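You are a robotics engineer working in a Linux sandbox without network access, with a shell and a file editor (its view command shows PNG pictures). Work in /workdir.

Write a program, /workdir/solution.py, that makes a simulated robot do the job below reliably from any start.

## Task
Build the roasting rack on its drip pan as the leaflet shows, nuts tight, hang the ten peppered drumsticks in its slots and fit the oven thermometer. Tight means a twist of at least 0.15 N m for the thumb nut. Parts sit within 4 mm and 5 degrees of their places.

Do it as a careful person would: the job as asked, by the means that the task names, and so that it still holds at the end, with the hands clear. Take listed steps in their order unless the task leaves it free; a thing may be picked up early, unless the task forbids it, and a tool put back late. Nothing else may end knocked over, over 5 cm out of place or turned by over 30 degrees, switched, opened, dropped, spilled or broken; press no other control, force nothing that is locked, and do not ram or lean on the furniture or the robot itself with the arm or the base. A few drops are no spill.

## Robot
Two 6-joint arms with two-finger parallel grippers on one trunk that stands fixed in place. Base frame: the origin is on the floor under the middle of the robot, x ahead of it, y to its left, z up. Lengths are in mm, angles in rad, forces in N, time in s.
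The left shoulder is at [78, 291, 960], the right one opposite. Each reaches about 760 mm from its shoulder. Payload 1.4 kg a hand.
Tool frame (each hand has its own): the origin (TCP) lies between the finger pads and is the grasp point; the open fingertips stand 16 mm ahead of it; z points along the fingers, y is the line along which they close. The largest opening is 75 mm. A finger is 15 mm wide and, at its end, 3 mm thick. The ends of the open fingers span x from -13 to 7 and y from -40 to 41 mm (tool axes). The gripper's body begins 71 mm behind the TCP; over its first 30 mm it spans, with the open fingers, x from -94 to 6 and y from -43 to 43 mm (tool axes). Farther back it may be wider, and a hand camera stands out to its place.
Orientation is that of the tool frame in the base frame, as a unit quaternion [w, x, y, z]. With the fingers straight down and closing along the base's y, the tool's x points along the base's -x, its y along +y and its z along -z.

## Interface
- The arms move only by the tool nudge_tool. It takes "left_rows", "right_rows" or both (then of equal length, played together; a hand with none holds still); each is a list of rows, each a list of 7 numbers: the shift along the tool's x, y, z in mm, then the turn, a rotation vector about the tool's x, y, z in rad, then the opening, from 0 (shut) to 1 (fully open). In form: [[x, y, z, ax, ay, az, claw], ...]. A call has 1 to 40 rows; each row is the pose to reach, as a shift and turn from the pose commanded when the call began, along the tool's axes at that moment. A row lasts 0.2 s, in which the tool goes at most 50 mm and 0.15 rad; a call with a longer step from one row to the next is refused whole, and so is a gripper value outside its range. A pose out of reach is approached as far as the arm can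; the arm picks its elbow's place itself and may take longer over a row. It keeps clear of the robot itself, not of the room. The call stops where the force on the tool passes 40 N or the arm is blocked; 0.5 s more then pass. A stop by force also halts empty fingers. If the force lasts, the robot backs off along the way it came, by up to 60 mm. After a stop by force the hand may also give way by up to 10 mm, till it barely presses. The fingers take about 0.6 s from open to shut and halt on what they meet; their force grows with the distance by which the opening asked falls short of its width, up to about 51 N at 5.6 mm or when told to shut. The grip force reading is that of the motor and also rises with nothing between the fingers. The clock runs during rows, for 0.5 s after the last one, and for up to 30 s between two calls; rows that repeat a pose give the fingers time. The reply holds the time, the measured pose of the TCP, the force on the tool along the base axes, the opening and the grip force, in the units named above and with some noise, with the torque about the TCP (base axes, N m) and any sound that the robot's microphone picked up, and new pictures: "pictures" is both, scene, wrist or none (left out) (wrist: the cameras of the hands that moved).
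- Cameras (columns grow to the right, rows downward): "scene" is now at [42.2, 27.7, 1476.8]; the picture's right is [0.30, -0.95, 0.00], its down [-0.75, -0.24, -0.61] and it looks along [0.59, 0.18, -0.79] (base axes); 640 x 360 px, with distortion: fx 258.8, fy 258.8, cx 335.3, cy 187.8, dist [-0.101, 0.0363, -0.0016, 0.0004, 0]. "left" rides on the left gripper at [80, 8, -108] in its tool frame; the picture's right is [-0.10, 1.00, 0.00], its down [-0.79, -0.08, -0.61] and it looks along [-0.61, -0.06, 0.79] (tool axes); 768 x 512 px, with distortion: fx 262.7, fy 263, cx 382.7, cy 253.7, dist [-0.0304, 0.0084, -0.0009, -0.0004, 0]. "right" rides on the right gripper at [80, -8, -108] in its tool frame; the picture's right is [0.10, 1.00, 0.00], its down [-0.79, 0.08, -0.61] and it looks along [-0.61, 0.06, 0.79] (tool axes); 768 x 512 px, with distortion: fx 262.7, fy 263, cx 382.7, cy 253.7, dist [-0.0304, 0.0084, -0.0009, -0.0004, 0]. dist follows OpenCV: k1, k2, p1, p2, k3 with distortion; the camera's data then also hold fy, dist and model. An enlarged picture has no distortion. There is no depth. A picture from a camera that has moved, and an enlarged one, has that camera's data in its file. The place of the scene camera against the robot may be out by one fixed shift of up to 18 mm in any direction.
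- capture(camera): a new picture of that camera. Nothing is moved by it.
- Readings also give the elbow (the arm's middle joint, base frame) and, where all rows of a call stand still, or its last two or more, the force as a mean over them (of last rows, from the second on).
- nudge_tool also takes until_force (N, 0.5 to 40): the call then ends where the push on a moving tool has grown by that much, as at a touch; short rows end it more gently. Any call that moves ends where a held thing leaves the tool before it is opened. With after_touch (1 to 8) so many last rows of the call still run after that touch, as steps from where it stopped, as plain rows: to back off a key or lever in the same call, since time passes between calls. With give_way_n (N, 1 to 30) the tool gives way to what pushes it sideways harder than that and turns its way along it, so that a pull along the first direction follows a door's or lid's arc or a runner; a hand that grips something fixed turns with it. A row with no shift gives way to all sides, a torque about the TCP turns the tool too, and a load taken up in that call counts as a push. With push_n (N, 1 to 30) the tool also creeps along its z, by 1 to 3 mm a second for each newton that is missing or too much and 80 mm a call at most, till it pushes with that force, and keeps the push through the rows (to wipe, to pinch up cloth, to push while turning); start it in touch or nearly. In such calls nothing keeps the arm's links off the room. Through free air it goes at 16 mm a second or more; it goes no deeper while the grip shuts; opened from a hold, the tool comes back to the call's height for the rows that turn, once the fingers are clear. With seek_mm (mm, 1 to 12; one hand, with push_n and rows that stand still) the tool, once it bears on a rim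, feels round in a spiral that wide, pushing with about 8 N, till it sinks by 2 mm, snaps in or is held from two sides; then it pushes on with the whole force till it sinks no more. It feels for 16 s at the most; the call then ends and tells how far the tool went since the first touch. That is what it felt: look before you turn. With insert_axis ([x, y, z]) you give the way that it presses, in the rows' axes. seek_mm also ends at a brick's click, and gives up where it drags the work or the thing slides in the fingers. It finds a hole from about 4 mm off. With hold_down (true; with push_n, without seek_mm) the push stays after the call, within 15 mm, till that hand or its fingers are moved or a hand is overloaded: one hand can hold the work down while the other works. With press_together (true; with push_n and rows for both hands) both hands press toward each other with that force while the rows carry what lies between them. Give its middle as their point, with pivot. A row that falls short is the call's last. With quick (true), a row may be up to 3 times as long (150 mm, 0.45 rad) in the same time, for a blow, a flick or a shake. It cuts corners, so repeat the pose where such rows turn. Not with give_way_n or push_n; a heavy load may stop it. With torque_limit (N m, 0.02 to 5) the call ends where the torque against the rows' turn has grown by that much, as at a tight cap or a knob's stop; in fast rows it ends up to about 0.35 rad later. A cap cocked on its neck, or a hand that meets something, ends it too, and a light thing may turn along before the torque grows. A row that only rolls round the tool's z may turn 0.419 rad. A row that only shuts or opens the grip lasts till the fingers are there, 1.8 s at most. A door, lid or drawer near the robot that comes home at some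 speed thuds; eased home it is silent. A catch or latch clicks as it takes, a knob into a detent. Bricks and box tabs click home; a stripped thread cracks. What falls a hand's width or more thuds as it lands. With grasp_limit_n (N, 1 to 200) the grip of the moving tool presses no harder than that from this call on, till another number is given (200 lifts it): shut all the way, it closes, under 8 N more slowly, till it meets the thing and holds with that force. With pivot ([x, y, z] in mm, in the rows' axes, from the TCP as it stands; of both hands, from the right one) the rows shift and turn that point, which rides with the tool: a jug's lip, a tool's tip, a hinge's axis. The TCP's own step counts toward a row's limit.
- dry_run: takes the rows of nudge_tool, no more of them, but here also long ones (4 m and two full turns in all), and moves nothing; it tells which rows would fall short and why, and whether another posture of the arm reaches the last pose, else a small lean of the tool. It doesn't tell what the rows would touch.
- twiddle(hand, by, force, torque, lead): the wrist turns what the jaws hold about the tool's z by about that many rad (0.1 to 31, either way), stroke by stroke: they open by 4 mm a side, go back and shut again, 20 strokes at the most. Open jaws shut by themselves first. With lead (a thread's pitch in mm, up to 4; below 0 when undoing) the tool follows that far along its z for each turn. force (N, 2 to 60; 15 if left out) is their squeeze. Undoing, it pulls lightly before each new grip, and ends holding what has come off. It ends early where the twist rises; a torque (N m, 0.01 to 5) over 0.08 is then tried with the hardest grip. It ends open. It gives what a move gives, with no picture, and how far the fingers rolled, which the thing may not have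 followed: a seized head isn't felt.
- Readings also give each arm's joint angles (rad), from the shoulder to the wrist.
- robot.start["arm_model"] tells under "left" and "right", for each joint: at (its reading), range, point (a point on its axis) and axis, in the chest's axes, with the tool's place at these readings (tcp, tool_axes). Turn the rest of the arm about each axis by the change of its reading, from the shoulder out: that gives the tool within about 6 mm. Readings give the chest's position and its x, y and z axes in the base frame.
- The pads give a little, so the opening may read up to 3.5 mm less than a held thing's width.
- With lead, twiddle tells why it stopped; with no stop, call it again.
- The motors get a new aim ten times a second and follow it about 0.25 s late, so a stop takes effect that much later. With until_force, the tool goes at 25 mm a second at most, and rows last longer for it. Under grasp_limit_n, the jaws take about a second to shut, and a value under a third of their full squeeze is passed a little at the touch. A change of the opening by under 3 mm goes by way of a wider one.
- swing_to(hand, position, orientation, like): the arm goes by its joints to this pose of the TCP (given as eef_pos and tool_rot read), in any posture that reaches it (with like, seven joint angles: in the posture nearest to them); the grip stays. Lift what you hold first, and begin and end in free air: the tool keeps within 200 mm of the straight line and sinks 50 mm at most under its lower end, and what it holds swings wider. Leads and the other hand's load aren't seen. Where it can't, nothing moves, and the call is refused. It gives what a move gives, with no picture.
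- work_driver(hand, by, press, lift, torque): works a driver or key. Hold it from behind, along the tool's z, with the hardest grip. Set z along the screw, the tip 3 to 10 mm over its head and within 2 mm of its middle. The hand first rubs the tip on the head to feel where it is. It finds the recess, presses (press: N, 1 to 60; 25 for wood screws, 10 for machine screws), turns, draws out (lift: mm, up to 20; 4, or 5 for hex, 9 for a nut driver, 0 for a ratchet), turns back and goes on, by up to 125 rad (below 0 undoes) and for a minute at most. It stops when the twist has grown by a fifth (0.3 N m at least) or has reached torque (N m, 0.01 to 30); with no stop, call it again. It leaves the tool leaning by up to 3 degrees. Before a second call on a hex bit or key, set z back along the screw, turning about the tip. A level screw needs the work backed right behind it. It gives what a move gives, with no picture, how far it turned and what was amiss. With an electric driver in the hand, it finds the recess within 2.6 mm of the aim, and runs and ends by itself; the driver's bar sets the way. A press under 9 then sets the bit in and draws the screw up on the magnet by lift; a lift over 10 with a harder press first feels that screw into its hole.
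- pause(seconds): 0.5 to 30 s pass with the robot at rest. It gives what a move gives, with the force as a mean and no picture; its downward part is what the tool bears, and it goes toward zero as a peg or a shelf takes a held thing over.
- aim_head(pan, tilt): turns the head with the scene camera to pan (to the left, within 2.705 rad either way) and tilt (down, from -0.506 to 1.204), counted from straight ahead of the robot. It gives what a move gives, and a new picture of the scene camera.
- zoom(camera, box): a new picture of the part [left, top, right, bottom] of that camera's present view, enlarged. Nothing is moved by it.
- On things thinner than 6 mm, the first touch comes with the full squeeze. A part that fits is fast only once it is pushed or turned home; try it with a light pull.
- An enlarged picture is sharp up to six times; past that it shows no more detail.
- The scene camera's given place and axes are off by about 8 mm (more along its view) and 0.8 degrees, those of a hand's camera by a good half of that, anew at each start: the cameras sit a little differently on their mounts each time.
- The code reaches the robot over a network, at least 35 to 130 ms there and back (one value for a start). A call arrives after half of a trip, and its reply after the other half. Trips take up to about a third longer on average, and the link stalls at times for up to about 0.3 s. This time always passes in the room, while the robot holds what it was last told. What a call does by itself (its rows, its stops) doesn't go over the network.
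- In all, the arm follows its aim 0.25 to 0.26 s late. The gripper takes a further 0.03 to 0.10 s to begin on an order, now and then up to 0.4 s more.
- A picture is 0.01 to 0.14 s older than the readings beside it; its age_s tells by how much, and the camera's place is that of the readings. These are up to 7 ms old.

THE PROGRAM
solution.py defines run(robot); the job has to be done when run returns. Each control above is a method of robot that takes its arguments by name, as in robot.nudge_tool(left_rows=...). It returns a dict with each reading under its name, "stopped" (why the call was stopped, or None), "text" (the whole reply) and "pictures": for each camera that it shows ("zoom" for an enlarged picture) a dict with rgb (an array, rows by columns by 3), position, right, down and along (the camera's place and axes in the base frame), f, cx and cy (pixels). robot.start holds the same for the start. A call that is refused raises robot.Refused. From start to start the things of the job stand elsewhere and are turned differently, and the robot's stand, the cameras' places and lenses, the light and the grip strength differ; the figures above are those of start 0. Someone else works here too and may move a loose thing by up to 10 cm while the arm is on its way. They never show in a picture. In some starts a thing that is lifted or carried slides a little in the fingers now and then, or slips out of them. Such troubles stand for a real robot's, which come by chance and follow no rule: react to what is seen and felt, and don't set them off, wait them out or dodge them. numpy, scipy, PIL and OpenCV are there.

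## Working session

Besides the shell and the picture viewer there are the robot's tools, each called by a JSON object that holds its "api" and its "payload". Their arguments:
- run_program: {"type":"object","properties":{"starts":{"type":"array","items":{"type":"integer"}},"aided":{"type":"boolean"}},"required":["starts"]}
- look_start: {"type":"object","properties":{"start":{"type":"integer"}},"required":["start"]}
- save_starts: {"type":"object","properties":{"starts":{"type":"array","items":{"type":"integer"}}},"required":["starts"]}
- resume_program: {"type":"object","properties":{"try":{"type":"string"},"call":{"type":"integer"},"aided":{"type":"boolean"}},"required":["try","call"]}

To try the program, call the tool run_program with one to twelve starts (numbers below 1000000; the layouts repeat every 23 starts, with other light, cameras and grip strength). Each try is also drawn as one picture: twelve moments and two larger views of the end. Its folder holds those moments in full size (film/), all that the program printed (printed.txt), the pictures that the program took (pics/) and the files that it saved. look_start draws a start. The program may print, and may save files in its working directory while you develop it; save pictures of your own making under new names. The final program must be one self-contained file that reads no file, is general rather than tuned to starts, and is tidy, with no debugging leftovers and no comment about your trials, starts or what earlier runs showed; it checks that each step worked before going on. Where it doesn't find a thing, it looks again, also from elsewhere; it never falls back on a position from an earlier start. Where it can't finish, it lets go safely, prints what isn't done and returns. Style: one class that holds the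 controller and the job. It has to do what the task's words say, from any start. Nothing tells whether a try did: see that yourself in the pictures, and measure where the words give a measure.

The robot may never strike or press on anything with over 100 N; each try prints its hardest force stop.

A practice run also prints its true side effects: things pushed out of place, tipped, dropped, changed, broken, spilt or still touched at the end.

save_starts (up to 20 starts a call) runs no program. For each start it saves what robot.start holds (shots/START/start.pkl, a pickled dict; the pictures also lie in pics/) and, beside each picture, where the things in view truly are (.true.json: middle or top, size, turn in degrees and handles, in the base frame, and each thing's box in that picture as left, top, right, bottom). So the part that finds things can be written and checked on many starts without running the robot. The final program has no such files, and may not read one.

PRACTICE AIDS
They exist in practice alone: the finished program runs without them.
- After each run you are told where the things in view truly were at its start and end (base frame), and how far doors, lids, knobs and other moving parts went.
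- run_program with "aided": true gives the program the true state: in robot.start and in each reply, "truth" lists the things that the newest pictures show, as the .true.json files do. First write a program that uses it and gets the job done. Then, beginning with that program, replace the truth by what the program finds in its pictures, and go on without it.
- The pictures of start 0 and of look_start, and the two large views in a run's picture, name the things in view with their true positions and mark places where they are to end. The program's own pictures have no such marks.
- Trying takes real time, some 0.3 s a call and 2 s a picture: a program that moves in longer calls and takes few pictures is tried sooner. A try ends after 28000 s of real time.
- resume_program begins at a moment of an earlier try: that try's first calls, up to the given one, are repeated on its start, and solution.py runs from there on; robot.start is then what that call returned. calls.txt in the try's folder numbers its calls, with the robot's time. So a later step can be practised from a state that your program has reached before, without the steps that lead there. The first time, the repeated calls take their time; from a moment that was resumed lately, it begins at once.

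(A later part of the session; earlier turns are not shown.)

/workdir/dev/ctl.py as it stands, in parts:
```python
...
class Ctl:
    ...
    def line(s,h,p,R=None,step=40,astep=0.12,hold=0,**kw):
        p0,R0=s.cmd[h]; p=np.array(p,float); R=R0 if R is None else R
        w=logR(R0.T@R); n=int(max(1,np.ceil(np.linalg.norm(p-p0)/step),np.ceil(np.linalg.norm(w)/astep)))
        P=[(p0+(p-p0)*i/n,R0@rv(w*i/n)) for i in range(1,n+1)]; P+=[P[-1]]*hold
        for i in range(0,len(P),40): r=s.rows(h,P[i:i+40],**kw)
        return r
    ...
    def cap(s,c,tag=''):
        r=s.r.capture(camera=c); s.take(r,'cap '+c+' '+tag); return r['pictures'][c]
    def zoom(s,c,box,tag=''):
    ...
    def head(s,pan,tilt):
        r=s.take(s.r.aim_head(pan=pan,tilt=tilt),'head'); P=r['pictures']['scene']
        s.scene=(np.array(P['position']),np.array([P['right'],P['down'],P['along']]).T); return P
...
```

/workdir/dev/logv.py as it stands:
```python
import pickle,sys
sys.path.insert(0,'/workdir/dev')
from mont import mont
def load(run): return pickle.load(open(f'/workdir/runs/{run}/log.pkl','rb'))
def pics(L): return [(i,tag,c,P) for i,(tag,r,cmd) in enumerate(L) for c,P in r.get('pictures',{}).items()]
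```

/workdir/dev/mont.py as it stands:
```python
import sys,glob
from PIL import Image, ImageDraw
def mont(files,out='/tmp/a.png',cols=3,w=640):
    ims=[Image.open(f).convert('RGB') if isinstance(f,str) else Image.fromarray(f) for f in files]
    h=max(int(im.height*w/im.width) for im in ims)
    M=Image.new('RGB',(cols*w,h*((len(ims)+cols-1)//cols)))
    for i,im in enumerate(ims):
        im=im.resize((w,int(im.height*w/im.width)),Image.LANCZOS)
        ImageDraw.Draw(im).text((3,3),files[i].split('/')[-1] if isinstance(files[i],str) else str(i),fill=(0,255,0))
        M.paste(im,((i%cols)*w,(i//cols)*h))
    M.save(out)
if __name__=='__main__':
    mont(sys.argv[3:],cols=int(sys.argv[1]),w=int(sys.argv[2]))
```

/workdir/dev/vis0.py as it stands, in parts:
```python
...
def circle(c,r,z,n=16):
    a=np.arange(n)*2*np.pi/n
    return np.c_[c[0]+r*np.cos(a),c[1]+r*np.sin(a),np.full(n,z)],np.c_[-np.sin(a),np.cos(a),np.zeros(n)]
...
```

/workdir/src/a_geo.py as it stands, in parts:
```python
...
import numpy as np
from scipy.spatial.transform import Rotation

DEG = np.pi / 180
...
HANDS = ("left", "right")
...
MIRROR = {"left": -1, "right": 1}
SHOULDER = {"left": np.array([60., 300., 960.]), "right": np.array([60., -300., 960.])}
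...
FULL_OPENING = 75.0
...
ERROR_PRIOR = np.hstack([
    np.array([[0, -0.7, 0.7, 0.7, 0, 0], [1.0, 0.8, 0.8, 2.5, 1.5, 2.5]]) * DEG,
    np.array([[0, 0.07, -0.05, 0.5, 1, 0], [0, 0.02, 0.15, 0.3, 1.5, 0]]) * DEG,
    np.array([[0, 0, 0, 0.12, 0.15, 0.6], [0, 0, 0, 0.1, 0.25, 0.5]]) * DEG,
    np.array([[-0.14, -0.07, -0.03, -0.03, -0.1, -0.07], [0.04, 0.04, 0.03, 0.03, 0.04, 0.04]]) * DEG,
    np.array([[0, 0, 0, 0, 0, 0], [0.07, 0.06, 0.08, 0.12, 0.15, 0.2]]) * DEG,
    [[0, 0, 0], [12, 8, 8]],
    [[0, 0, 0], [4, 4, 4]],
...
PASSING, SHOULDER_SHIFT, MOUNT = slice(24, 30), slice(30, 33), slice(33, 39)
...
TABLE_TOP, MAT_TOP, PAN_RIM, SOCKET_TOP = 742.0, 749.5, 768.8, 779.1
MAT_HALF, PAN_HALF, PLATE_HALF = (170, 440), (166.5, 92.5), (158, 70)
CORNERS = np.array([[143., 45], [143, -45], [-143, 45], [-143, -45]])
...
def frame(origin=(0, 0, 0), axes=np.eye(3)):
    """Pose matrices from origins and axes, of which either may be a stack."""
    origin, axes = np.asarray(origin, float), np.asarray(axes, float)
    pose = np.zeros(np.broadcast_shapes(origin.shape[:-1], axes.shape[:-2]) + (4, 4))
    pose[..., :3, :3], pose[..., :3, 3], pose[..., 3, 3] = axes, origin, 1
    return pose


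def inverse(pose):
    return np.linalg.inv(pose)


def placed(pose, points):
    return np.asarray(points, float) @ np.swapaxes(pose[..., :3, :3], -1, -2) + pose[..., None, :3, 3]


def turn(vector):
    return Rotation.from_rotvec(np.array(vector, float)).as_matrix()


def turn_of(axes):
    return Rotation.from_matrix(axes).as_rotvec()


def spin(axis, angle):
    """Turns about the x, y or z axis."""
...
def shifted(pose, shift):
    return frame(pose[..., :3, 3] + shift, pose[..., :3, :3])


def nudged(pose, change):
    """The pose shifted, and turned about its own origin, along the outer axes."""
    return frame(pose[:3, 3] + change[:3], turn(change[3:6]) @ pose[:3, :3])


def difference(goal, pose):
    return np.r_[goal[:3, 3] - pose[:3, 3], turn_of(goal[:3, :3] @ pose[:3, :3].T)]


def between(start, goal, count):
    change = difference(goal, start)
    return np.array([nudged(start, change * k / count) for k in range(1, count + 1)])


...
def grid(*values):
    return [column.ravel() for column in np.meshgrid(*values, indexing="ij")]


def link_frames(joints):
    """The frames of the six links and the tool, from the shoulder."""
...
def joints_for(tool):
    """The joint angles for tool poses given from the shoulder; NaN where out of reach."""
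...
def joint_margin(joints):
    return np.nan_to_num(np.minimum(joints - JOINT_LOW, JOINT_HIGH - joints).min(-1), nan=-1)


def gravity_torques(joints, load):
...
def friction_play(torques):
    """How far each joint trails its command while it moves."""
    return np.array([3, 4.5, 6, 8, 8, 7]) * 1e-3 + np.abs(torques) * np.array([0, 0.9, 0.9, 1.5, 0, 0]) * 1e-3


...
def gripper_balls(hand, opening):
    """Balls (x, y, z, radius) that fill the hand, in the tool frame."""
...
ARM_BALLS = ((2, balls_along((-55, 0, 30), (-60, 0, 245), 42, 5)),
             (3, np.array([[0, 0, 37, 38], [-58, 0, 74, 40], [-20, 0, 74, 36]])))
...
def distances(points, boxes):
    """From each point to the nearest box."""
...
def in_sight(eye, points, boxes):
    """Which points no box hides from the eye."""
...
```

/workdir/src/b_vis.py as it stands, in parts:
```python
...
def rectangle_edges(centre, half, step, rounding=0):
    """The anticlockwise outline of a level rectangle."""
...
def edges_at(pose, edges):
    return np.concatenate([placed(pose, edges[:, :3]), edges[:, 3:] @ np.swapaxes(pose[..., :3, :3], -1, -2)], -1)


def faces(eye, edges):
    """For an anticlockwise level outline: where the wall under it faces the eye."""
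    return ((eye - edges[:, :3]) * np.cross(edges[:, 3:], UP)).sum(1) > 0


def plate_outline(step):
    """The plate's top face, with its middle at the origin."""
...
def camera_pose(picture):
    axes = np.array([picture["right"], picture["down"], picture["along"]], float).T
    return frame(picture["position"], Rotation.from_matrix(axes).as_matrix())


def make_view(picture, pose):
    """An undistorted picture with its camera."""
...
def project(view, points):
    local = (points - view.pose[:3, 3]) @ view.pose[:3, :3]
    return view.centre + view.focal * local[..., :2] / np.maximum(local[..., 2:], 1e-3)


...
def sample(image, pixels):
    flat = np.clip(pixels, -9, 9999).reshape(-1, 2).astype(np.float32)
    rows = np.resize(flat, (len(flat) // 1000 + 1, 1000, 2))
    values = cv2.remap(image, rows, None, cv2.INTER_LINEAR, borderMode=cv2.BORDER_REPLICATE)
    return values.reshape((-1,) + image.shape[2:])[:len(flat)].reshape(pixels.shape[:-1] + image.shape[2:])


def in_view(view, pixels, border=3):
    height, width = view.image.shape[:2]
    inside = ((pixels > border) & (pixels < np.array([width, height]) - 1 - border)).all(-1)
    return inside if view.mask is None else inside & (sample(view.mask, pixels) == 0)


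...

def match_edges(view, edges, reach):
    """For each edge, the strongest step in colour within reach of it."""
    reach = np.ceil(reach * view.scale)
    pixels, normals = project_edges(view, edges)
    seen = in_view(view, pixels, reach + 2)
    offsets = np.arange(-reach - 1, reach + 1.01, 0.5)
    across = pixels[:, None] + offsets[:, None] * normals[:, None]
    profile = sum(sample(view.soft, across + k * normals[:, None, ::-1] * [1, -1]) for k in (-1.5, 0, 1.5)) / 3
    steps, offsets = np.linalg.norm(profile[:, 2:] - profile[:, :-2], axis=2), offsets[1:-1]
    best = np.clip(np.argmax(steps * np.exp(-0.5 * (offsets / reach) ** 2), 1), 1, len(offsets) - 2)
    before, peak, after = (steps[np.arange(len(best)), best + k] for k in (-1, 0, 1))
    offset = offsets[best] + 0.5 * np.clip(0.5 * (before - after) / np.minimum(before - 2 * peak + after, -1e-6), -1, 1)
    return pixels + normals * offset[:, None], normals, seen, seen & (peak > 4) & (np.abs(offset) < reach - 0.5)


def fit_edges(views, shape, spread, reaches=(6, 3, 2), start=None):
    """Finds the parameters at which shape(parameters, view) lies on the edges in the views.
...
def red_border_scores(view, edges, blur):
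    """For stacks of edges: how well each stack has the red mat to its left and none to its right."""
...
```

```bash
cd /workdir/src; cat > c_arm.py <<'E'

class Trouble(Exception):
    """A step that did not work."""


class RackBuilder:
    def __init__(self, robot):
        self.robot = robot
        self.random = np.random.default_rng(1)
        self.site = np.eye(4)
        self.obstacles = {}
        self.plate = None
        self.legs = {}
        self.arms = {hand: Record(errors=ERROR_PRIOR[0].copy(), covariance=np.diag(ERROR_PRIOR[1] ** 2),
                                  opening=FULL_OPENING, load=0.0, held=np.zeros((0, 4)), direction=np.zeros(6),
                                  trim=np.zeros((2, 6)), seen_at=None, in_step=True) for hand in HANDS}
        self.note(robot.start)
        for hand, arm in self.arms.items():
            arm.command = arm.read
            arm.mount = inverse(arm.read) @ camera_pose(robot.start["pictures"][hand])

    # The arms' readings, and where the arms truly are

    def call(self, control, **arguments):
        return self.note(getattr(self.robot, control)(**arguments))

    def note(self, reply):
        for hand, arm in self.arms.items():
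            if hand + "_eef_pos" in reply:
                axes = Rotation.from_quat(np.roll(reply[hand + "_tool_rot"], -1)).as_matrix()
                arm.read = frame(reply[hand + "_eef_pos"], axes)
                arm.width = reply[hand + "_gripper_width"]
                arm.force, arm.torque = np.array(reply[hand + "_ft_force"]), np.array(reply[hand + "_wrist_torque"])
        return reply

    def motor_joints(self, hand):
        return joints_for(shifted(self.arms[hand].read, -SHOULDER[hand]))

    def lead(self, hand):
        """How far each joint's command is ahead of the joint."""
        return joints_for(shifted(self.arms[hand].command, -SHOULDER[hand])) - self.motor_joints(hand)

    def joint_errors(self, hand, joints, lead, errors=None):
        errors = self.arms[hand].errors if errors is None else errors
        offset, sag, slack, lag, passing = errors[:30].reshape(5, 6)
        torques = gravity_torques(joints, self.arms[hand].load)
        return offset + passing + sag * torques + slack * np.tanh(torques / 0.1) + lag * np.tanh(lead / 0.003)

    def joints(self, hand, errors=None):
        joints = self.motor_joints(hand)
        return joints + self.joint_errors(hand, joints, self.lead(hand), errors)

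    def shoulder(self, hand, errors=None):
        errors = self.arms[hand].errors if errors is None else errors
        return inverse(self.site) @ frame(SHOULDER[hand] + errors[SHOULDER_SHIFT])

    def tool(self, hand, errors=None):
        return self.shoulder(hand, errors) @ link_frames(self.joints(hand, errors))[-1]

    def camera(self, hand, errors=None):
        errors = self.arms[hand].errors if errors is None else errors
        return self.tool(hand, errors) @ nudged(self.arms[hand].mount, errors[MOUNT])

    def solve(self, hand, poses):
        return joints_for(inverse(self.shoulder(hand)) @ poses)

    def margin(self, hand, joints):
        return np.minimum(joint_margin(joints), joint_margin(joints - self.arms[hand].errors[:6]))

    # Planning

    def boxes(self, skip=()):
        return [part for name, parts in self.obstacles.items() if name not in skip for part in parts]

    def clearance(self, hand, joints, opening=None, skip=(), held=None):
        """For each set of joint angles: the least gap between the arm, with its load, and the things."""
        arm = self.arms[hand]
        opening = max(arm.opening, arm.width) if opening is None else opening
        groups = ARM_BALLS + ((6, gripper_balls(hand, opening)), (6, arm.held if held is None else held))
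        frames, shoulder = link_frames(joints), self.shoulder(hand)
        centres = np.concatenate([placed(shoulder @ frames[link], balls[:, :3]) for link, balls in groups], -2)
        return (distances(centres, self.boxes(skip)) - np.concatenate([balls[:, 3] for _, balls in groups])).min(-1)

    def room(self, hand, poses, margin=0.07, **options):
        """For each stack of tool poses: its least clearance, or -1000 where a pose is out of reach."""
        joints = self.solve(hand, poses)
        reached = (self.margin(hand, joints) > margin).all(-1)
        room = np.full(reached.shape, -1e3)
        if reached.any():
            room[reached] = self.clearance(hand, joints[reached], **options).min(-1)
        return room

    def route(self, hand, goal):
        """Corner points, as joint angles, of a free way to the goal."""
        lever = np.array([450, 450, 400, 250, 170, 110])
        ends = np.array([self.joints(hand), goal])
        tightness = self.clearance(hand, ends) - 1.5

        def free(joints):
            away = np.linalg.norm((joints[:, None] - ends) * lever, axis=2)
            return self.clearance(hand, joints) > np.minimum(16, (tightness + 0.06 * away).min(1))

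        def passable(a, b):
            return free(np.linspace(a, b, int(np.linalg.norm((b - a) * lever) / 18) + 3)).all()

        if passable(*ends):
            return ends
        scatter = self.random.normal(size=(400, 6)) * self.random.choice([40, 80, 160], (400, 1)) / lever
        nodes = ends[0] + (ends[1] - ends[0]) * np.clip(self.random.uniform(-0.4, 1.4, (400, 1)), 0, 1) + scatter
        nodes = nodes[self.margin(hand, nodes) > 0.07]
        nodes = np.vstack([ends, nodes[free(nodes)]])
        lengths = np.linalg.norm((nodes[:, None] - nodes) * lever, axis=2) + 40
        checked = set()
        for _ in range(400):
            previous = dijkstra(lengths, indices=1, return_predecessors=True)[1]
            way = [0]
            while way[-1] > 1 or len(way) == 1:
                way.append(previous[way[-1]])
            if way[-1] != 1:
                break
            for a, b in zip(way, way[1:]):
                if (a, b) not in checked and not passable(nodes[a], nodes[b]):
                    lengths[a, b] = lengths[b, a] = np.inf
                    break
                checked.add((a, b))
            else:
                return nodes[way]
        raise Trouble("no free way for the %s arm" % hand)

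    # Moving

    def send(self, hand, commands, **options):
        """Plays commanded tool poses, given in the base frame."""
        arm = self.arms[hand]
        limit = np.array([48, 0.145]) * (3 if options.get("quick") else 1)
        poses = [arm.command]
        for pose in commands:
            step = np.linalg.norm(difference(pose, poses[-1]).reshape(2, 3), axis=1)
            poses.extend(between(poses[-1], pose, int((step / limit).max()) + 1))
        poses, reply = np.array(poses[1:]), None
        while len(poses):
            relative = inverse(arm.command) @ poses[:40]
            turns = turn_of(relative[:, :3, :3])
            count = np.argmax(np.r_[np.linalg.norm(turns, axis=1) > 2.8, True])
            rows = np.c_[relative[:, :3, 3], turns, np.full(len(turns), arm.opening / FULL_OPENING)][:count]
            reply = self.call("nudge_tool", **{hand + "_rows": rows.tolist()}, **options)
            arm.command, poses = poses[count - 1], poses[count:]
            if reply["stopped"] or "short" in reply["text"]:
                arm.command, arm.in_step = arm.read, False
                break
        return reply

    def follow(self, hand, path, learn=True, **options):
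        """Goes along true joint angles, leading each joint by its friction and its errors."""
        arm = self.arms[hand]
        start = last = self.joints(hand)
        directions = []
        for joints in path:
            moving = np.abs(joints - last) > 4e-4
            arm.direction, last = np.where(moving, np.sign(joints - last), arm.direction), np.where(moving, joints, last)
            directions.append(arm.direction)
        directions = np.array(directions)
        motors = path - self.joint_errors(hand, path - arm.errors[:6], directions)
        motors += directions * friction_play(gravity_torques(motors, arm.load))
        motors += np.where(directions > 0, arm.trim[1], arm.trim[0])
        reply = self.send(hand, shifted(link_frames(motors)[-1], SHOULDER[hand]), **options)
        if learn and not reply["stopped"]:
            miss = np.clip(path[-1] - self.joints(hand), -0.02, 0.02) * (np.abs(path - start).max(0) > 4e-4)
            arm.trim[(arm.direction > 0).astype(int), np.arange(6)] += 0.9 * miss
            arm.trim = np.clip(arm.trim, -0.06, 0.06)
        return reply

    def get_in_step(self, hand):
        """After a stop the commanded pose is unknown; this sets it anew."""
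        arm = self.arms[hand]
        joints, sign = self.motor_joints(hand), MIRROR[hand]
        like = [sign * joints[0], joints[1], 0, joints[2], joints[3], sign * joints[4] + np.pi / 2, sign * joints[5]]
        arm.command, arm.in_step = arm.read, True
        self.call("swing_to", hand=hand, position=arm.read[:3, 3].tolist(), like=[float(v) for v in like],
                  orientation=np.roll(Rotation.from_matrix(arm.read[:3, :3]).as_quat(), 1).tolist())

    def travel(self, hand, goal, pace=1.0):
        """Takes the tool to a pose, or the arm to joint angles, through free air."""
        goal = goal if goal.ndim == 1 else self.solve(hand, goal)
        if self.margin(hand, goal) < 0.02:
            raise Trouble("a pose is out of the %s arm's reach" % hand)
        if not self.arms[hand].in_step:
            self.get_in_step(hand)
        corners, path = self.route(hand, goal), []
        for a, b in zip(corners, corners[1:]):
            tools = link_frames(np.linspace(a, b, 9))[-1]
            steps = np.array([np.linalg.norm(difference(*pair).reshape(2, 3), axis=1) for pair in zip(tools, tools[1:])])
            count = int(8 * (steps / [44, 0.13]).max() / pace) + 1
            shares = np.r_[0.4, np.arange(1, count) + 0.2, count, count + 0.4] / (count + 0.4)
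            path.extend(a + (b - a) * shares[:, None])
        reply = self.follow(hand, np.array(path + path[-1:]))
        if reply["stopped"]:
            raise Trouble("the %s arm was stopped on its way: %s" % (hand, reply["stopped"]))

    def slide(self, hand, goal, step=12.0, learn=True, **options):
        """Takes the tool along a straight line."""
        start = self.tool(hand)
        length, angle = np.linalg.norm(difference(goal, start).reshape(2, 3), axis=1)
        path = self.solve(hand, between(start, goal, int(max(length, angle * 300) / step) + 1))
        if self.margin(hand, path)[-1] < 0 or np.isnan(path).any():
            raise Trouble("a line leaves the %s arm's reach" % hand)
        return self.follow(hand, np.vstack([path[0] + 0.7 * (self.joints(hand) - path[0]), path]), learn, **options)

    def settle(self, hand, goal, tolerance=0.6, tips=((0, 0, 0),), tries=5):
        """Corrects the pose until these points of the tool are where the goal has them."""
        for attempt in range(tries + 1):
            miss = np.linalg.norm(placed(goal, tips) - placed(self.tool(hand), tips), axis=1).max()
            if miss < tolerance or attempt == tries:
                return miss
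            self.slide(hand, goal)

    def set_jaws(self, hand, opening, force=None):
        """Opens the jaws to a width, or shuts them with a force; returns the width that they reach."""
        arm = self.arms[hand]
        arm.opening = float(np.clip(opening, 0, FULL_OPENING))
        self.send(hand, [arm.command], **({} if force is None else {"grasp_limit_n": force}))
        return arm.width

    def park(self, hand):
        resting = np.array([-MIRROR[hand] * 1.1, -0.1, 1.55, 1.1, 0, 0])
        if np.abs(self.joints(hand) - resting).max() > 0.15:
            self.travel(hand, resting)

E
sed -i 's/^from scipy.spatial.transform import Rotation/from scipy.sparse.csgraph import dijkstra\nfrom scipy.spatial.transform import Rotation/' a_geo.py
cat > d_look.py <<'E'
    # Looking

    def landmarks(self, eye):
        """The edges of the kit that show from this place."""
        mat = rectangle_edges((0, 0, MAT_TOP), MAT_HALF, 14, 18)
        mat[faces(eye, mat), 2] = TABLE_TOP
        rim = rectangle_edges((0, 0, PAN_RIM), PAN_HALF, 10, 12)
        edges = [mat[np.abs(mat[:, 1]) > 100], rim[~faces(eye, rim)]]
        edges += [rectangle_edges((*corner, SOCKET_TOP), (10.5, 10.5), 5) for corner in CORNERS]
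        if self.plate is not None:
            outline = edges_at(self.plate, plate_outline(9))
            edges.append(outline[~faces(eye, outline)])
        edges = np.vstack(edges)
        return edges[in_sight(eye, edges[:, :3], self.boxes(skip=("ground", "pan", "leaflet", "robot", "unexplored")))]

    def red_borders(self):
        """Edges with the mat to their left."""
        rim = rectangle_edges((0, 0, PAN_RIM - 8), PAN_HALF, 12, 12)
        rim = rim[np.abs(rim[:, 1]) > 90] * [1, 1, 1, -1, -1, -1]
        return np.vstack([rectangle_edges((0, 0, MAT_TOP - 3), MAT_HALF, 20, 18), rim])

    def hand_mask(self, hand, view):
        """The part of a hand's picture that the hand and its load cover."""
        balls = np.vstack([gripper_balls(hand, self.arms[hand].width)[:-7], self.arms[hand].held])
        centres = placed(self.tool(hand), balls[:, :3])
        depths = np.maximum((centres - view.pose[:3, 3]) @ view.pose[:3, 2], 30)
        mask = np.zeros(view.image.shape[:2], np.uint8)
        for pixel, radius in zip(project(view, centres), view.focal * (balls[:, 3] + 6) / depths):
            cv2.circle(mask, tuple(int(v) for v in np.clip(pixel, -5000, 5000)), int(radius), 255, -1)
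        return mask

    def picture(self, camera):
        picture = self.call("capture", camera=camera)["pictures"][camera]
        if camera == "scene":
            return make_view(picture, inverse(self.site) @ camera_pose(picture))
        self.arms[camera].read = camera_pose(picture) @ inverse(self.arms[camera].mount)
        return make_view(picture, self.camera(camera))

    def enlarged(self, camera, view, points, most=6.0):
        """An enlarged picture of these points, from a camera that has not moved since the view."""
        size = np.array(view.image.shape[1::-1], float)
        pixels = project(view, np.asarray(points, float))
        half = size / 2 * np.clip((np.ptp(pixels, axis=0) / size).max(), 1 / most, 0.9)
        middle = np.clip((pixels.min(0) + pixels.max(0)) / 2, half, size - half)
        window = [int(v) for v in np.r_[middle - half, middle + half]]
        return make_view(self.call("zoom", camera=camera, box=window)["pictures"]["zoom"], view.pose)

    def learn_errors(self, hand, slopes, fit):
        """Takes over a fit of some quantities that depend on the arm's errors by these slopes."""
        arm = self.arms[hand]
        expected = slopes @ arm.covariance @ slopes.T
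        gain = arm.covariance @ slopes.T @ np.linalg.inv(expected)
        arm.errors = arm.errors + gain @ fit.values
        arm.covariance = arm.covariance - gain @ (expected - fit.covariance) @ gain.T

    def look(self, hand):
        """A picture from a hand, matched to the kit; the match corrects the model of the arm."""
        arm = self.arms[hand]
        view = self.picture(hand)
        joints = self.motor_joints(hand)
        if arm.seen_at is not None:
            kept = np.ones(len(arm.errors))
            kept[PASSING] = np.exp(-0.05 - 2 * np.abs(joints - arm.seen_at).max())
            arm.errors = arm.errors * kept
            arm.covariance = arm.covariance * np.outer(kept, kept) + np.diag((1 - kept ** 2) * ERROR_PRIOR[1] ** 2)
        arm.seen_at = joints
        pose = view.pose = self.camera(hand)
        view.mask = self.hand_mask(hand, view)
        slopes = np.array([difference(self.camera(hand, arm.errors + 1e-4 * probe), pose) / 1e-4
                           for probe in np.eye(len(arm.errors))]).T
        spread = slopes @ arm.covariance @ slopes.T
        doubt = np.sqrt(np.trace(spread[3:, 3:]) + np.trace(spread[:3, :3]) / 250 ** 2)
        start, reaches = np.zeros(6), (5, 3, 2)
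        if doubt > 1.2 * DEG:
            turns = np.array(grid(*[np.arange(-7, 7.1) * DEG] * 3)).T
            stacks = edges_at(pose @ frame(axes=np.swapaxes(turn(turns @ pose[:3, :3]), 1, 2)) @ inverse(pose), self.red_borders())
            start[3:], reaches = turns[np.argmax(red_border_scores(view, stacks, 3))], (9, 6, 4, 3, 2, 2)
        edges = self.landmarks(pose[:3, 3])
        fit = fit_edges([view], lambda change, _: edges_at(pose @ inverse(nudged(pose, change)), edges), spread, reaches, start)
        view.matched = fit.hits >= 40 and fit.share > 0.45
        if view.matched:
            self.learn_errors(hand, slopes, fit)
            view.pose = self.camera(hand)
        return view

    def find_site(self):
        """Finds the mat and the pan with the head camera."""
        for pan, tilt in ((0, 1.0), (0.25, 0.95), (-0.25, 0.95)):
            picture = self.call("aim_head", pan=pan, tilt=tilt)["pictures"]["scene"]
            view = make_view(picture, camera_pose(picture))
            x, y, yaw = grid(np.arange(300, 620, 8), np.arange(-240, 240, 8), np.arange(-12, 13, 2) * DEG)
            sites = frame(np.c_[x, y, 0 * x], spin(2, yaw))
            site = sites[np.argmax(red_border_scores(view, edges_at(sites, self.red_borders()), 3))]
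            edges = self.landmarks(placed(inverse(site), [view.pose[:3, 3]])[0])
            level = site @ frame((0, 0, MAT_TOP))
            fit = fit_edges([view], lambda change, _: edges_at(nudged(level, change) @ frame((0, 0, -MAT_TOP)), edges),
                            [20, 20, 12, 0.7 * DEG, 0.7 * DEG, 3 * DEG], (8, 5, 3, 2, 2))
            if fit.share > 0.5:
                self.site = nudged(site, fit.values * [1, 1, 0, 0, 0, 1])
                self.head_error = frame((0, 0, MAT_TOP)) @ inverse(nudged(level, fit.values)) @ self.site
                return fit
        raise Trouble("the mat with the pan is not in sight")

E
cat > /workdir/dev/load.py <<'E'
import glob,pickle,sys,json,time
sys.path.insert(0,'/workdir/dev')
from mont import mont
_src=''.join(open(f).read() for f in sorted(glob.glob('/workdir/src/[a-y]_*.py')))
exec(compile(_src,'src','exec'))
np.set_printoptions(precision=2,suppress=True,linewidth=170)
def truth0(s):
    return json.load(open(f'/workdir/shots/{s}/pics/000_scene.true.json'))
def dots(view,X,k=1,col=(0,255,0),im=None,r=6):
    im=cv2.resize(view.image,None,fx=k,fy=k,interpolation=cv2.INTER_CUBIC) if im is None else im
    for u in (project(view,np.asarray(X)[:,:3])+0.5)*k-0.5:
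        if np.abs(u).max()<5000: cv2.circle(im,(int(round(u[0]*8)),int(round(u[1]*8))),r,col,-1,cv2.LINE_AA,3)
    return im
class Fake:
    def __init__(s,start): s.start=start; s.next=None
    def __getattr__(s,n):
        if n.startswith('__'): raise AttributeError(n)
        return lambda **k:s.next
E
cd /workdir/dev; cat > t9.py <<'E'
from load import *
for s in range(20):
    S=pickle.load(open(f'/workdir/shots/{s}/start.pkl','rb')); F=Fake(S); b=RackBuilder(F); F.next=S
    P=[t['centre'] for t in truth0(s) if t['name']=='slotted plate']
    t=time.time()
    try: f=b.find_site(); print(s,P,b.site[:2,3],turn_of(b.site[:3,:3])[2]/DEG,f.hits,round(f.share,2),f.values[2],f.values[3:5]/DEG,time.time()-t)
    except Trouble as e: print(s,e)
E
python t9.py
```

```text
Traceback (most recent call last):
  File "/workdir/dev/t9.py", line 4, in <module>
    P=[t['centre'] for t in truth0(s) if t['name']=='slotted plate']
                                         ~^^^^^^^^
TypeError: string indices must be integers, not 'str'
```

```bash
cd /workdir/dev; sed -i "s#    return json.load(open(f'/workdir/shots/{s}/pics/000_scene.true.json'))#    return json.load(open(f'/workdir/shots/{s}/pics/000_scene.true.json'))['things']#" load.py; python t9.py
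```

```text
0 [[440.0, 495.0, 777.0]] [458.62 140.48] -0.4516791456801987 175 0.66 -11.116426634753388 [-0.5   0.02] 2.055621385574341
1 [[440.0, 395.0, 777.0]] [439.55  31.38] -0.12909662362864965 197 0.66 0.16524658576708545 [-0.27  0.27] 1.7073593139648438
2 [[440.0, 495.0, 777.0]] [437.91 112.71] -0.37895014933577026 158 0.59 -12.466646450894261 [-0.3   0.55] 1.7298424243927002
3 [[440.0, 395.0, 777.0]] [441.07  23.27] -0.5346199322302595 157 0.53 -3.889218151476454 [ 0.11 -0.06] 1.901475191116333
4 [[440.0, 445.0, 777.0]] [438.99  95.63] 0.3263967408341056 149 0.5 10.067359766637342 [-0.79 -0.13] 1.8977022171020508
5 [[490.0, 495.0, 777.0]] [485.03 142.29] 0.025585767777207908 161 0.61 6.907478258137756 [ 0.24 -0.19] 2.0447022914886475
6 [[390.0, 395.0, 777.0]] [361.73  50.64] 0.301493760193348 170 0.57 3.4797447548753855 [0.63 0.11] 2.0439388751983643
7 the mat with the pan is not in sight
8 [[490.0, 395.0, 777.0]] [483.72  18.95] 0.34512858188164425 173 0.58 -0.8204442618995087 [-0.35  0.41] 1.7224974632263184
9 the mat with the pan is not in sight
10 the mat with the pan is not in sight
11 the mat with the pan is not in sight
12 the mat with the pan is not in sight
13 the mat with the pan is not in sight
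14 [[440.0, 345.0, 777.0]] [437.49  10.57] 1.1184406716892903 180 0.6 5.629202429960344 [0.55 0.08] 1.3433837890625
15 [[490.0, 295.0, 777.0]] [494.22 -50.41] 0.03921611730556427 210 0.71 -5.226271880824638 [ 0.36 -0.01] 1.3306283950805664
16 [[490.0, 345.0, 777.0]] [481.99 -21.35] -0.40382775844389524 157 0.53 -15.315779174816747 [-0.64  0.19] 1.4138505458831787
17 [[490.0, 395.0, 777.0]] [505.73  22.12] 0.23455910408925237 160 0.54 16.03183362478481 [-0.48  0.23] 1.5326740741729736
18 [[390.0, 445.0, 777.0]] [394.28  87.13] -0.057129773296413465 171 0.58 12.641813769636498 [0.07 0.14] 1.3300435543060303
19 [[490.0, 345.0, 777.0]] [472.45  -7.83] 0.42853800564420985 173 0.58 -12.493467534777285 [0.07 0.69] 1.5557758808135986
```

```bash
cd /workdir/dev; cat > t10.py <<'E'
from load import *
from logv import load,pics
res={}
for s in range(4):
    L=load(f'006_start{s}'); S=L[0][1]; F=Fake(S); b=RackBuilder(F); F.next=S
    b.find_site(); P=np.array([t['centre'] for t in S['truth'] if t['name']=='slotted plate'][0])
    b.plate=frame((0,365,764.2)); b.obstacles['plate']=[box(frame((0,365,762.7)),(158,70,1.5))]
    for t in S['truth']:
        if 'drum' in t['name']: c=np.array(t['centre'])-[P[0],P[1]-365,0]; b.obstacles[str(c)]=[box(frame(c),(18,65,20))]
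    out={h:[] for h in HANDS}; ims={h:[] for h in HANDS}
    for i,(tag,r,cmd) in enumerate(L):
        if tag.startswith('cap'):
            h=tag.split()[1]; b.note(L[i-1][1]); b.arms[h].command=frame(*cmd[h]); F.next=r
            b.picture(h); T0=b.tool(h); t=time.time(); v=b.look(h); d=difference(b.tool(h),T0)
            out[h].append((v.matched,np.linalg.norm(d[:3]),np.linalg.norm(d[3:])/DEG,time.time()-t)); ims[h].append(v.image)
    for h in HANDS:
        o=np.array(out[h],float); print(s,h,''.join('.' if m else 'X' for m in o[:,0]),o[:10,1].round(1),'later med/90%',np.percentile(o[10:,1],[50,90]),np.percentile(o[10:,2],[50,90]),'t',o[:,3].mean().round(2))
        a=b.arms[h]; print('   mount',a.errors[33:36],np.sqrt(np.diag(a.covariance))[33:36],a.errors[36:]/DEG,'nom',a.mount[:3,3])
        v.image=np.percentile(np.array(ims[h]),65,axis=0).astype(np.uint8); v.soft=cv2.GaussianBlur(v.image.astype(np.float32),(0,0),0.8); v.mask=None
        res[s,h]=(v,a.mount,a.errors[33:],a.covariance[33:,33:])
pickle.dump(res,open('/tmp/fing.pkl','wb'))
E
python t10.py
```

```text
0 left XX...................................... [ 0.   0.  28.8  0.8  5.6  1.3  2.8  0.5  0.1  0.3] later med/90% [0.59 1.25] [0.13 0.37] t 0.08
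   mount [ 1.25  4.26 -1.01] [0.23 1.05 0.8 ] [-0.3   0.21 -0.06] nom [  79.7     8.24 -107.67]
0 right X.X.XXXXXXXXXXXXX.XXXXXXXXXXXXXX.......X [ 0.  20.8  0.1  6.3  0.4  0.   0.   0.   0.   0. ] later med/90% [0.   0.58] [0.   0.15] t 0.09
   mount [-1.58  2.33 -2.44] [0.84 1.29 3.22] [ 1.2   1.84 -0.18] nom [  78.35   -8.95 -108.19]
1 left ........................................ [ 7.2  5.3 13.7  0.8  3.3  0.9  0.7  0.4  0.2  0.4] later med/90% [0.44 1.38] [0.15 0.38] t 0.08
   mount [ 7.01  1.76 -4.77] [0.25 1.08 0.57] [-0.07 -0.23 -0.08] nom [  79.78    8.29 -107.64]
1 right ........................................ [7.4 5.1 1.6 2.9 2.2 0.9 2.9 0.1 1.  0.9] later med/90% [0.9  2.12] [0.17 0.43] t 0.08
   mount [ 1.18 -0.12  3.96] [0.27 1.05 0.78] [ 0.15 -0.55  0.03] nom [  78.73   -9.46 -107.96]
2 left ..X..........X.....XXXXXXX.............X [6.8 8.9 0.7 3.  6.6 4.  1.8 0.7 0.8 0.5] later med/90% [0.64 1.85] [0.15 0.52] t 0.1
   mount [-2.46 -1.65 -9.89] [0.27 1.03 0.78] [ 0.5   0.79 -0.01] nom [  79.85    7.53 -107.55]
2 right XXX...XXXXXXXXXXXX.XXXXXXXX..X.XXXXXXXXX [ 0.   0.   0.  10.7 10.1  8.3  0.7  0.   0.   0. ] later med/90% [0.01 1.73] [0.   0.41] t 0.11
   mount [-10.75  -1.46  -6.92] [0.7  1.08 2.4 ] [ 0.77  0.47 -0.16] nom [  80.89   -7.69 -107.73]
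3 left .X.X.................................... [11.2  0.   2.5  0.1  1.3  0.6  1.   0.6  0.7  0.2] later med/90% [0.4  1.96] [0.17 0.44] t 0.1
   mount [ 0.58 -2.16 -0.15] [0.21 1.04 0.67] [ 0.17 -0.45  0.16] nom [  79.8     7.46 -107.66]
3 right ........................................ [8.3 2.2 1.  2.7 0.7 2.  1.9 0.7 0.4 0.4] later med/90% [0.6 1.7] [0.21 0.44] t 0.09
   mount [-0.69 -0.71  2.62] [0.26 1.05 0.49] [-0.07  0.11 -0.14] nom [  81.53   -7.24 -108.01]
```

```bash
cd /workdir/dev; cat > t11.py <<'E'
from load import *
import load as M
from logv import load,pics
ims=[]
of=M.fit_edges
def ff(views,shape,spread,reaches=(6,3,2),start=None):
    f=of(views,shape,spread,reaches,start); v=views[0]
    if v.mask is not None and len(ims)<lim:
        im=dots(v,shape(start,v),1,(255,0,255)); im=dots(v,shape(f.values,v),im=im); im[v.mask>0]//=2; ims.append(im); print(f.hits,round(f.share,2),start[3:]/DEG,f.values[:3],f.values[3:]/DEG)
    return f
M.fit_edges=ff
for s in (0,2):
    L=load(f'006_start{s}'); S=L[0][1]; F=Fake(S); b=RackBuilder(F); F.next=S; lim=0
    b.find_site(); P=np.array([t['centre'] for t in S['truth'] if t['name']=='slotted plate'][0])
    b.plate=frame((0,365,764.2)); b.obstacles['plate']=[box(frame((0,365,762.7)),(158,70,1.5))]
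    lim=len(ims)+6
    for i,(tag,r,cmd) in enumerate(L):
        if tag.startswith('cap right'):
            h=tag.split()[1]; b.note(L[i-1][1]); b.arms[h].command=frame(*cmd[h]); F.next=r
            v=b.look(h)
mont(ims,'/tmp/a.png',4,480)
E
python t11.py
```

```text
88 0.41 [-2. -4.  2.] [16.36  0.4  18.99] [-2.63 -0.05  1.57]
114 0.48 [-2. -5.  1.] [14.47 -1.62 19.58] [-3.12 -2.5   1.24]
36 0.27 [ 1. -7. -4.] [ 31.51 -20.57  11.44] [ 1.48 -0.78 -2.15]
44 0.31 [ 6.  0. -2.] [ 2.23 -9.08  1.36] [ 5.32  0.06 -0.51]
77 0.4 [ 0.  1. -1.] [-2.23  8.58  3.45] [-0.58  0.77 -0.1 ]
78 0.36 [ 2.  2. -1.] [-4.51 -7.94  3.93] [ 1.99  0.6  -0.56]
98 0.37 [-4. -3. -1.] [-6.95 10.33  3.69] [-4.43 -3.62 -1.58]
90 0.44 [-4. -1.  1.] [ 2.21  9.92 -1.57] [-3.32 -0.54 -0.03]
58 0.35 [-6.  3.  3.] [-20.49   7.77  -3.7 ] [-5.85  0.13  2.3 ]
105 0.47 [-3.  0.  1.] [ 7.32  1.05 15.81] [-3.75 -0.01  2.17]
68 0.57 [-1.  2. -1.] [ -6.48 -10.95  -2.09] [ 0.63  1.35 -0.95]
98 0.51 [0. 0. 0.] [ 3.5   3.19 -5.57] [-0.18  0.37 -0.69]
```

View /tmp/a.png

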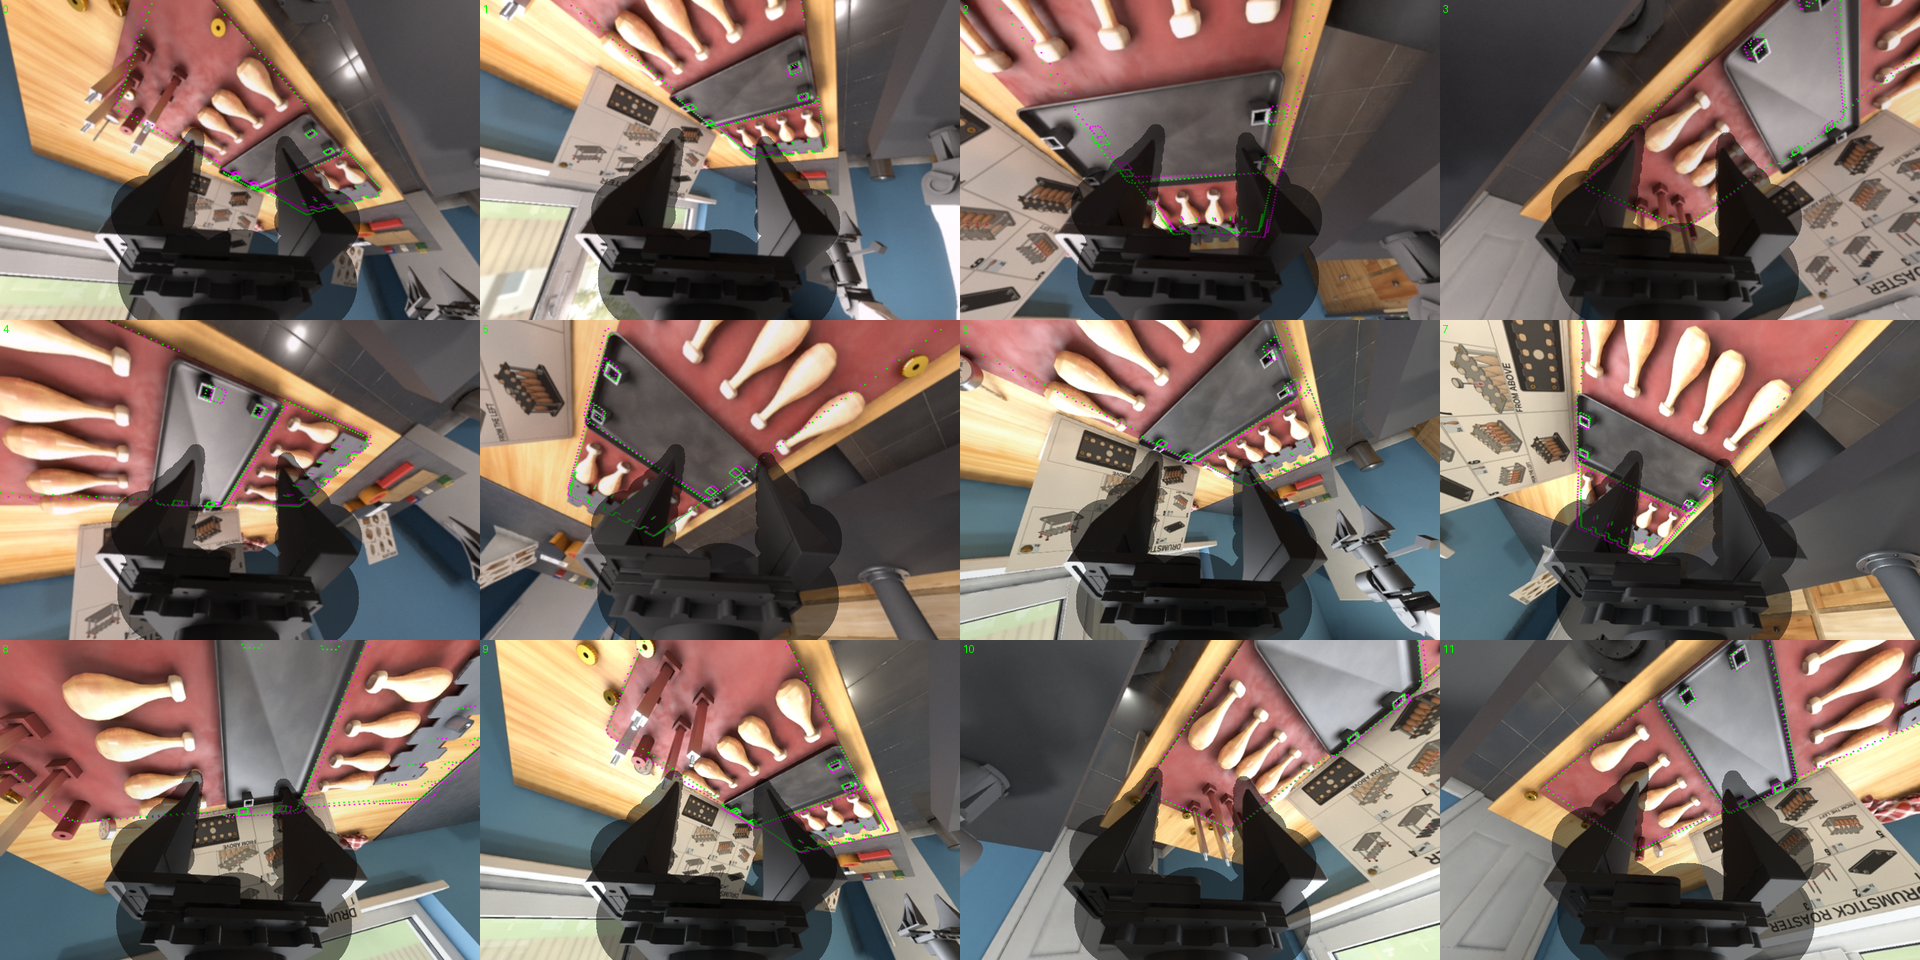

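```bash
cd /workdir/src; python - <<'E'
s=open('d_look.py').read()
a=s.index("        start, reaches = np.zeros(6), (5, 3, 2)"); b=s.index("        view.matched = fit.hits")
s=s[:a]+'''        edges = thinned(view, self.landmarks(pose[:3, 3]))

        def attempt(start, reaches):
            return fit_edges([view], lambda change, _: edges_at(pose @ inverse(nudged(pose, change)), edges), spread, reaches, start)

        fit = attempt(None, (5, 3, 2))
        if doubt > 1.0 * DEG:
            fits = [attempt(start, (7, 5, 3, 2, 2)) for start in self.rough_matches(view, spread)]
            fit = max([fit] + fits, key=lambda each: each.hits)
'''+s[b:]
s=s.replace('''    def look(self, hand):''','''    def rough_matches(self, view, spread):
        """A few changes of a camera's pose that put the outline of the mat about right."""
        best = np.zeros((1, 6))
        for share, blur in ((1.2, 9), (0.45, 5), (0.2, 3), (0.1, 2)):
            changes = best[self.random.integers(len(best), size=4000)]
            changes = changes + share * self.random.multivariate_normal(np.zeros(6), spread, 4000)
            poses = frame(view.pose[:3, 3] + changes[:, :3], turn(changes[:, 3:]) @ view.pose[:3, :3])
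            scores = red_border_scores(view, edges_at(view.pose @ inverse(poses), self.red_borders()), blur)
            best = changes[np.argsort(-scores)[:40]]
        return best[:12:3]

    def look(self, hand):''')
s=s.replace("fit.share > 0.45","fit.share > 0.5")
open('d_look.py','w').write(s)
s=open('b_vis.py').read()
s=s.replace('''def match_edges(''','''def thinned(view, edges):
    """The edges in view, without those that crowd together in the picture."""
    pixels = project(view, edges[:, :3])
    first = np.unique(pixels // 5, axis=0, return_index=True)[1]
    return edges[first[in_view(Record(image=view.image, mask=None), pixels[first], -40)]]


def match_edges(''')
open('b_vis.py','w').write(s)
s=open('a_geo.py').read()
s=s.replace("[[0, 0, 0], [12, 8, 8]]","[[0, 0, 0], [14, 12, 7]]")
open('a_geo.py','w').write(s)
E
cd ../dev; python t10.py
```

```text
0 left XX....X................................. [ 0.   0.  29.6  1.9  3.3  4.   0.3  0.5  0.6  0.5] later med/90% [0.55 1.49] [0.15 0.31] t 0.23
   mount [ 1.25  2.82 -0.9 ] [0.23 1.05 0.81] [-0.35  0.17 -0.02] nom [  79.7     8.24 -107.67]
0 right ........................................ [21.2  2.1  5.8  1.7  0.5  1.7  1.6  0.3  0.5  0.5] later med/90% [0.57 1.82] [0.16 0.47] t 0.16
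   mount [1.54 2.15 2.5 ] [0.22 1.03 0.74] [ 0.47  0.43 -0.19] nom [  78.35   -8.95 -108.19]
1 left ........................................ [10.2  2.4  8.6  0.7  4.2  1.3  1.4  0.4  0.3  0.4] later med/90% [0.4  0.91] [0.13 0.25] t 0.13
   mount [ 7.4   0.79 -3.96] [0.24 1.08 0.56] [-0.28 -0.33 -0.21] nom [  79.78    8.29 -107.64]
1 right ........................................ [7.  2.8 2.6 3.2 3.7 1.5 1.4 0.2 1.  0.9] later med/90% [0.75 2.  ] [0.15 0.36] t 0.12
   mount [1.19 0.01 4.6 ] [0.27 1.04 0.76] [ 0.17 -0.59  0.05] nom [  78.73   -9.46 -107.96]
2 left ........................................ [7.8 7.  5.6 0.7 2.3 1.4 0.8 0.2 0.2 0.2] later med/90% [0.46 1.06] [0.16 0.33] t 0.14
   mount [ 1.27 -1.46 -3.17] [0.21 1.05 0.61] [0.73 0.07 0.03] nom [  79.85    7.53 -107.55]
2 right ........................................ [20.   3.1  3.3  1.6  1.6  1.6  0.7  0.2  0.4  0.2] later med/90% [0.64 1.81] [0.2  0.43] t 0.13
   mount [ 3.91 -2.23  5.88] [0.27 1.08 0.97] [-0.01 -0.68 -0.04] nom [  80.89   -7.69 -107.73]
3 left ........................................ [11.7  3.4  0.5  1.   0.9  0.2  0.9  0.5  0.8  0.1] later med/90% [0.41 1.93] [0.16 0.47] t 0.12
   mount [ 0.54 -2.17 -0.2 ] [0.2  1.04 0.63] [ 0.17 -0.45  0.15] nom [  79.8     7.46 -107.66]
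3 right ..XX.XXXXXXXXXXXXX.XXXXXXXXX.XXXXXXXXXXX [40.3 31.1  0.5  0.3 14.6  0.3  0.1  0.   0.   0. ] later med/90% [0.   0.44] [0.   0.12] t 0.24
   mount [ 15.21 -32.78  -1.75] [1.21 1.38 1.83] [ 0.43 -0.29  1.2 ] nom [  81.53   -7.24 -108.01]
```

```bash
cd /workdir/dev; cat > t12.py <<'E'
from load import *
res=pickle.load(open('/tmp/fing.pkl','rb'))
ims=[]
for (s,h),(v,mount,e,C) in res.items():
    if (s,h)==(3,'right'): continue
    v.pose=nudged(mount,e); row=[]
    for sg in (-1,1):
        xs,zs=np.meshgrid(np.arange(15,-45,-0.125),np.arange(25,-35,-0.125))
        P=np.stack([xs,np.full(xs.shape,sg*37.5),zs],-1)
        im=sample(v.image,project(v,P)); im=(255*(im/255.)**0.6).astype(np.uint8).copy()
        for k in range(40,480,80): im[::3,k]=(0,255,0); im[k,::3]=(0,255,0)
        row.append(im)
    ims+=row
mont(ims[:12],'/tmp/a.png',4,480)
E
python t12.py
```

```text
(no output)
```

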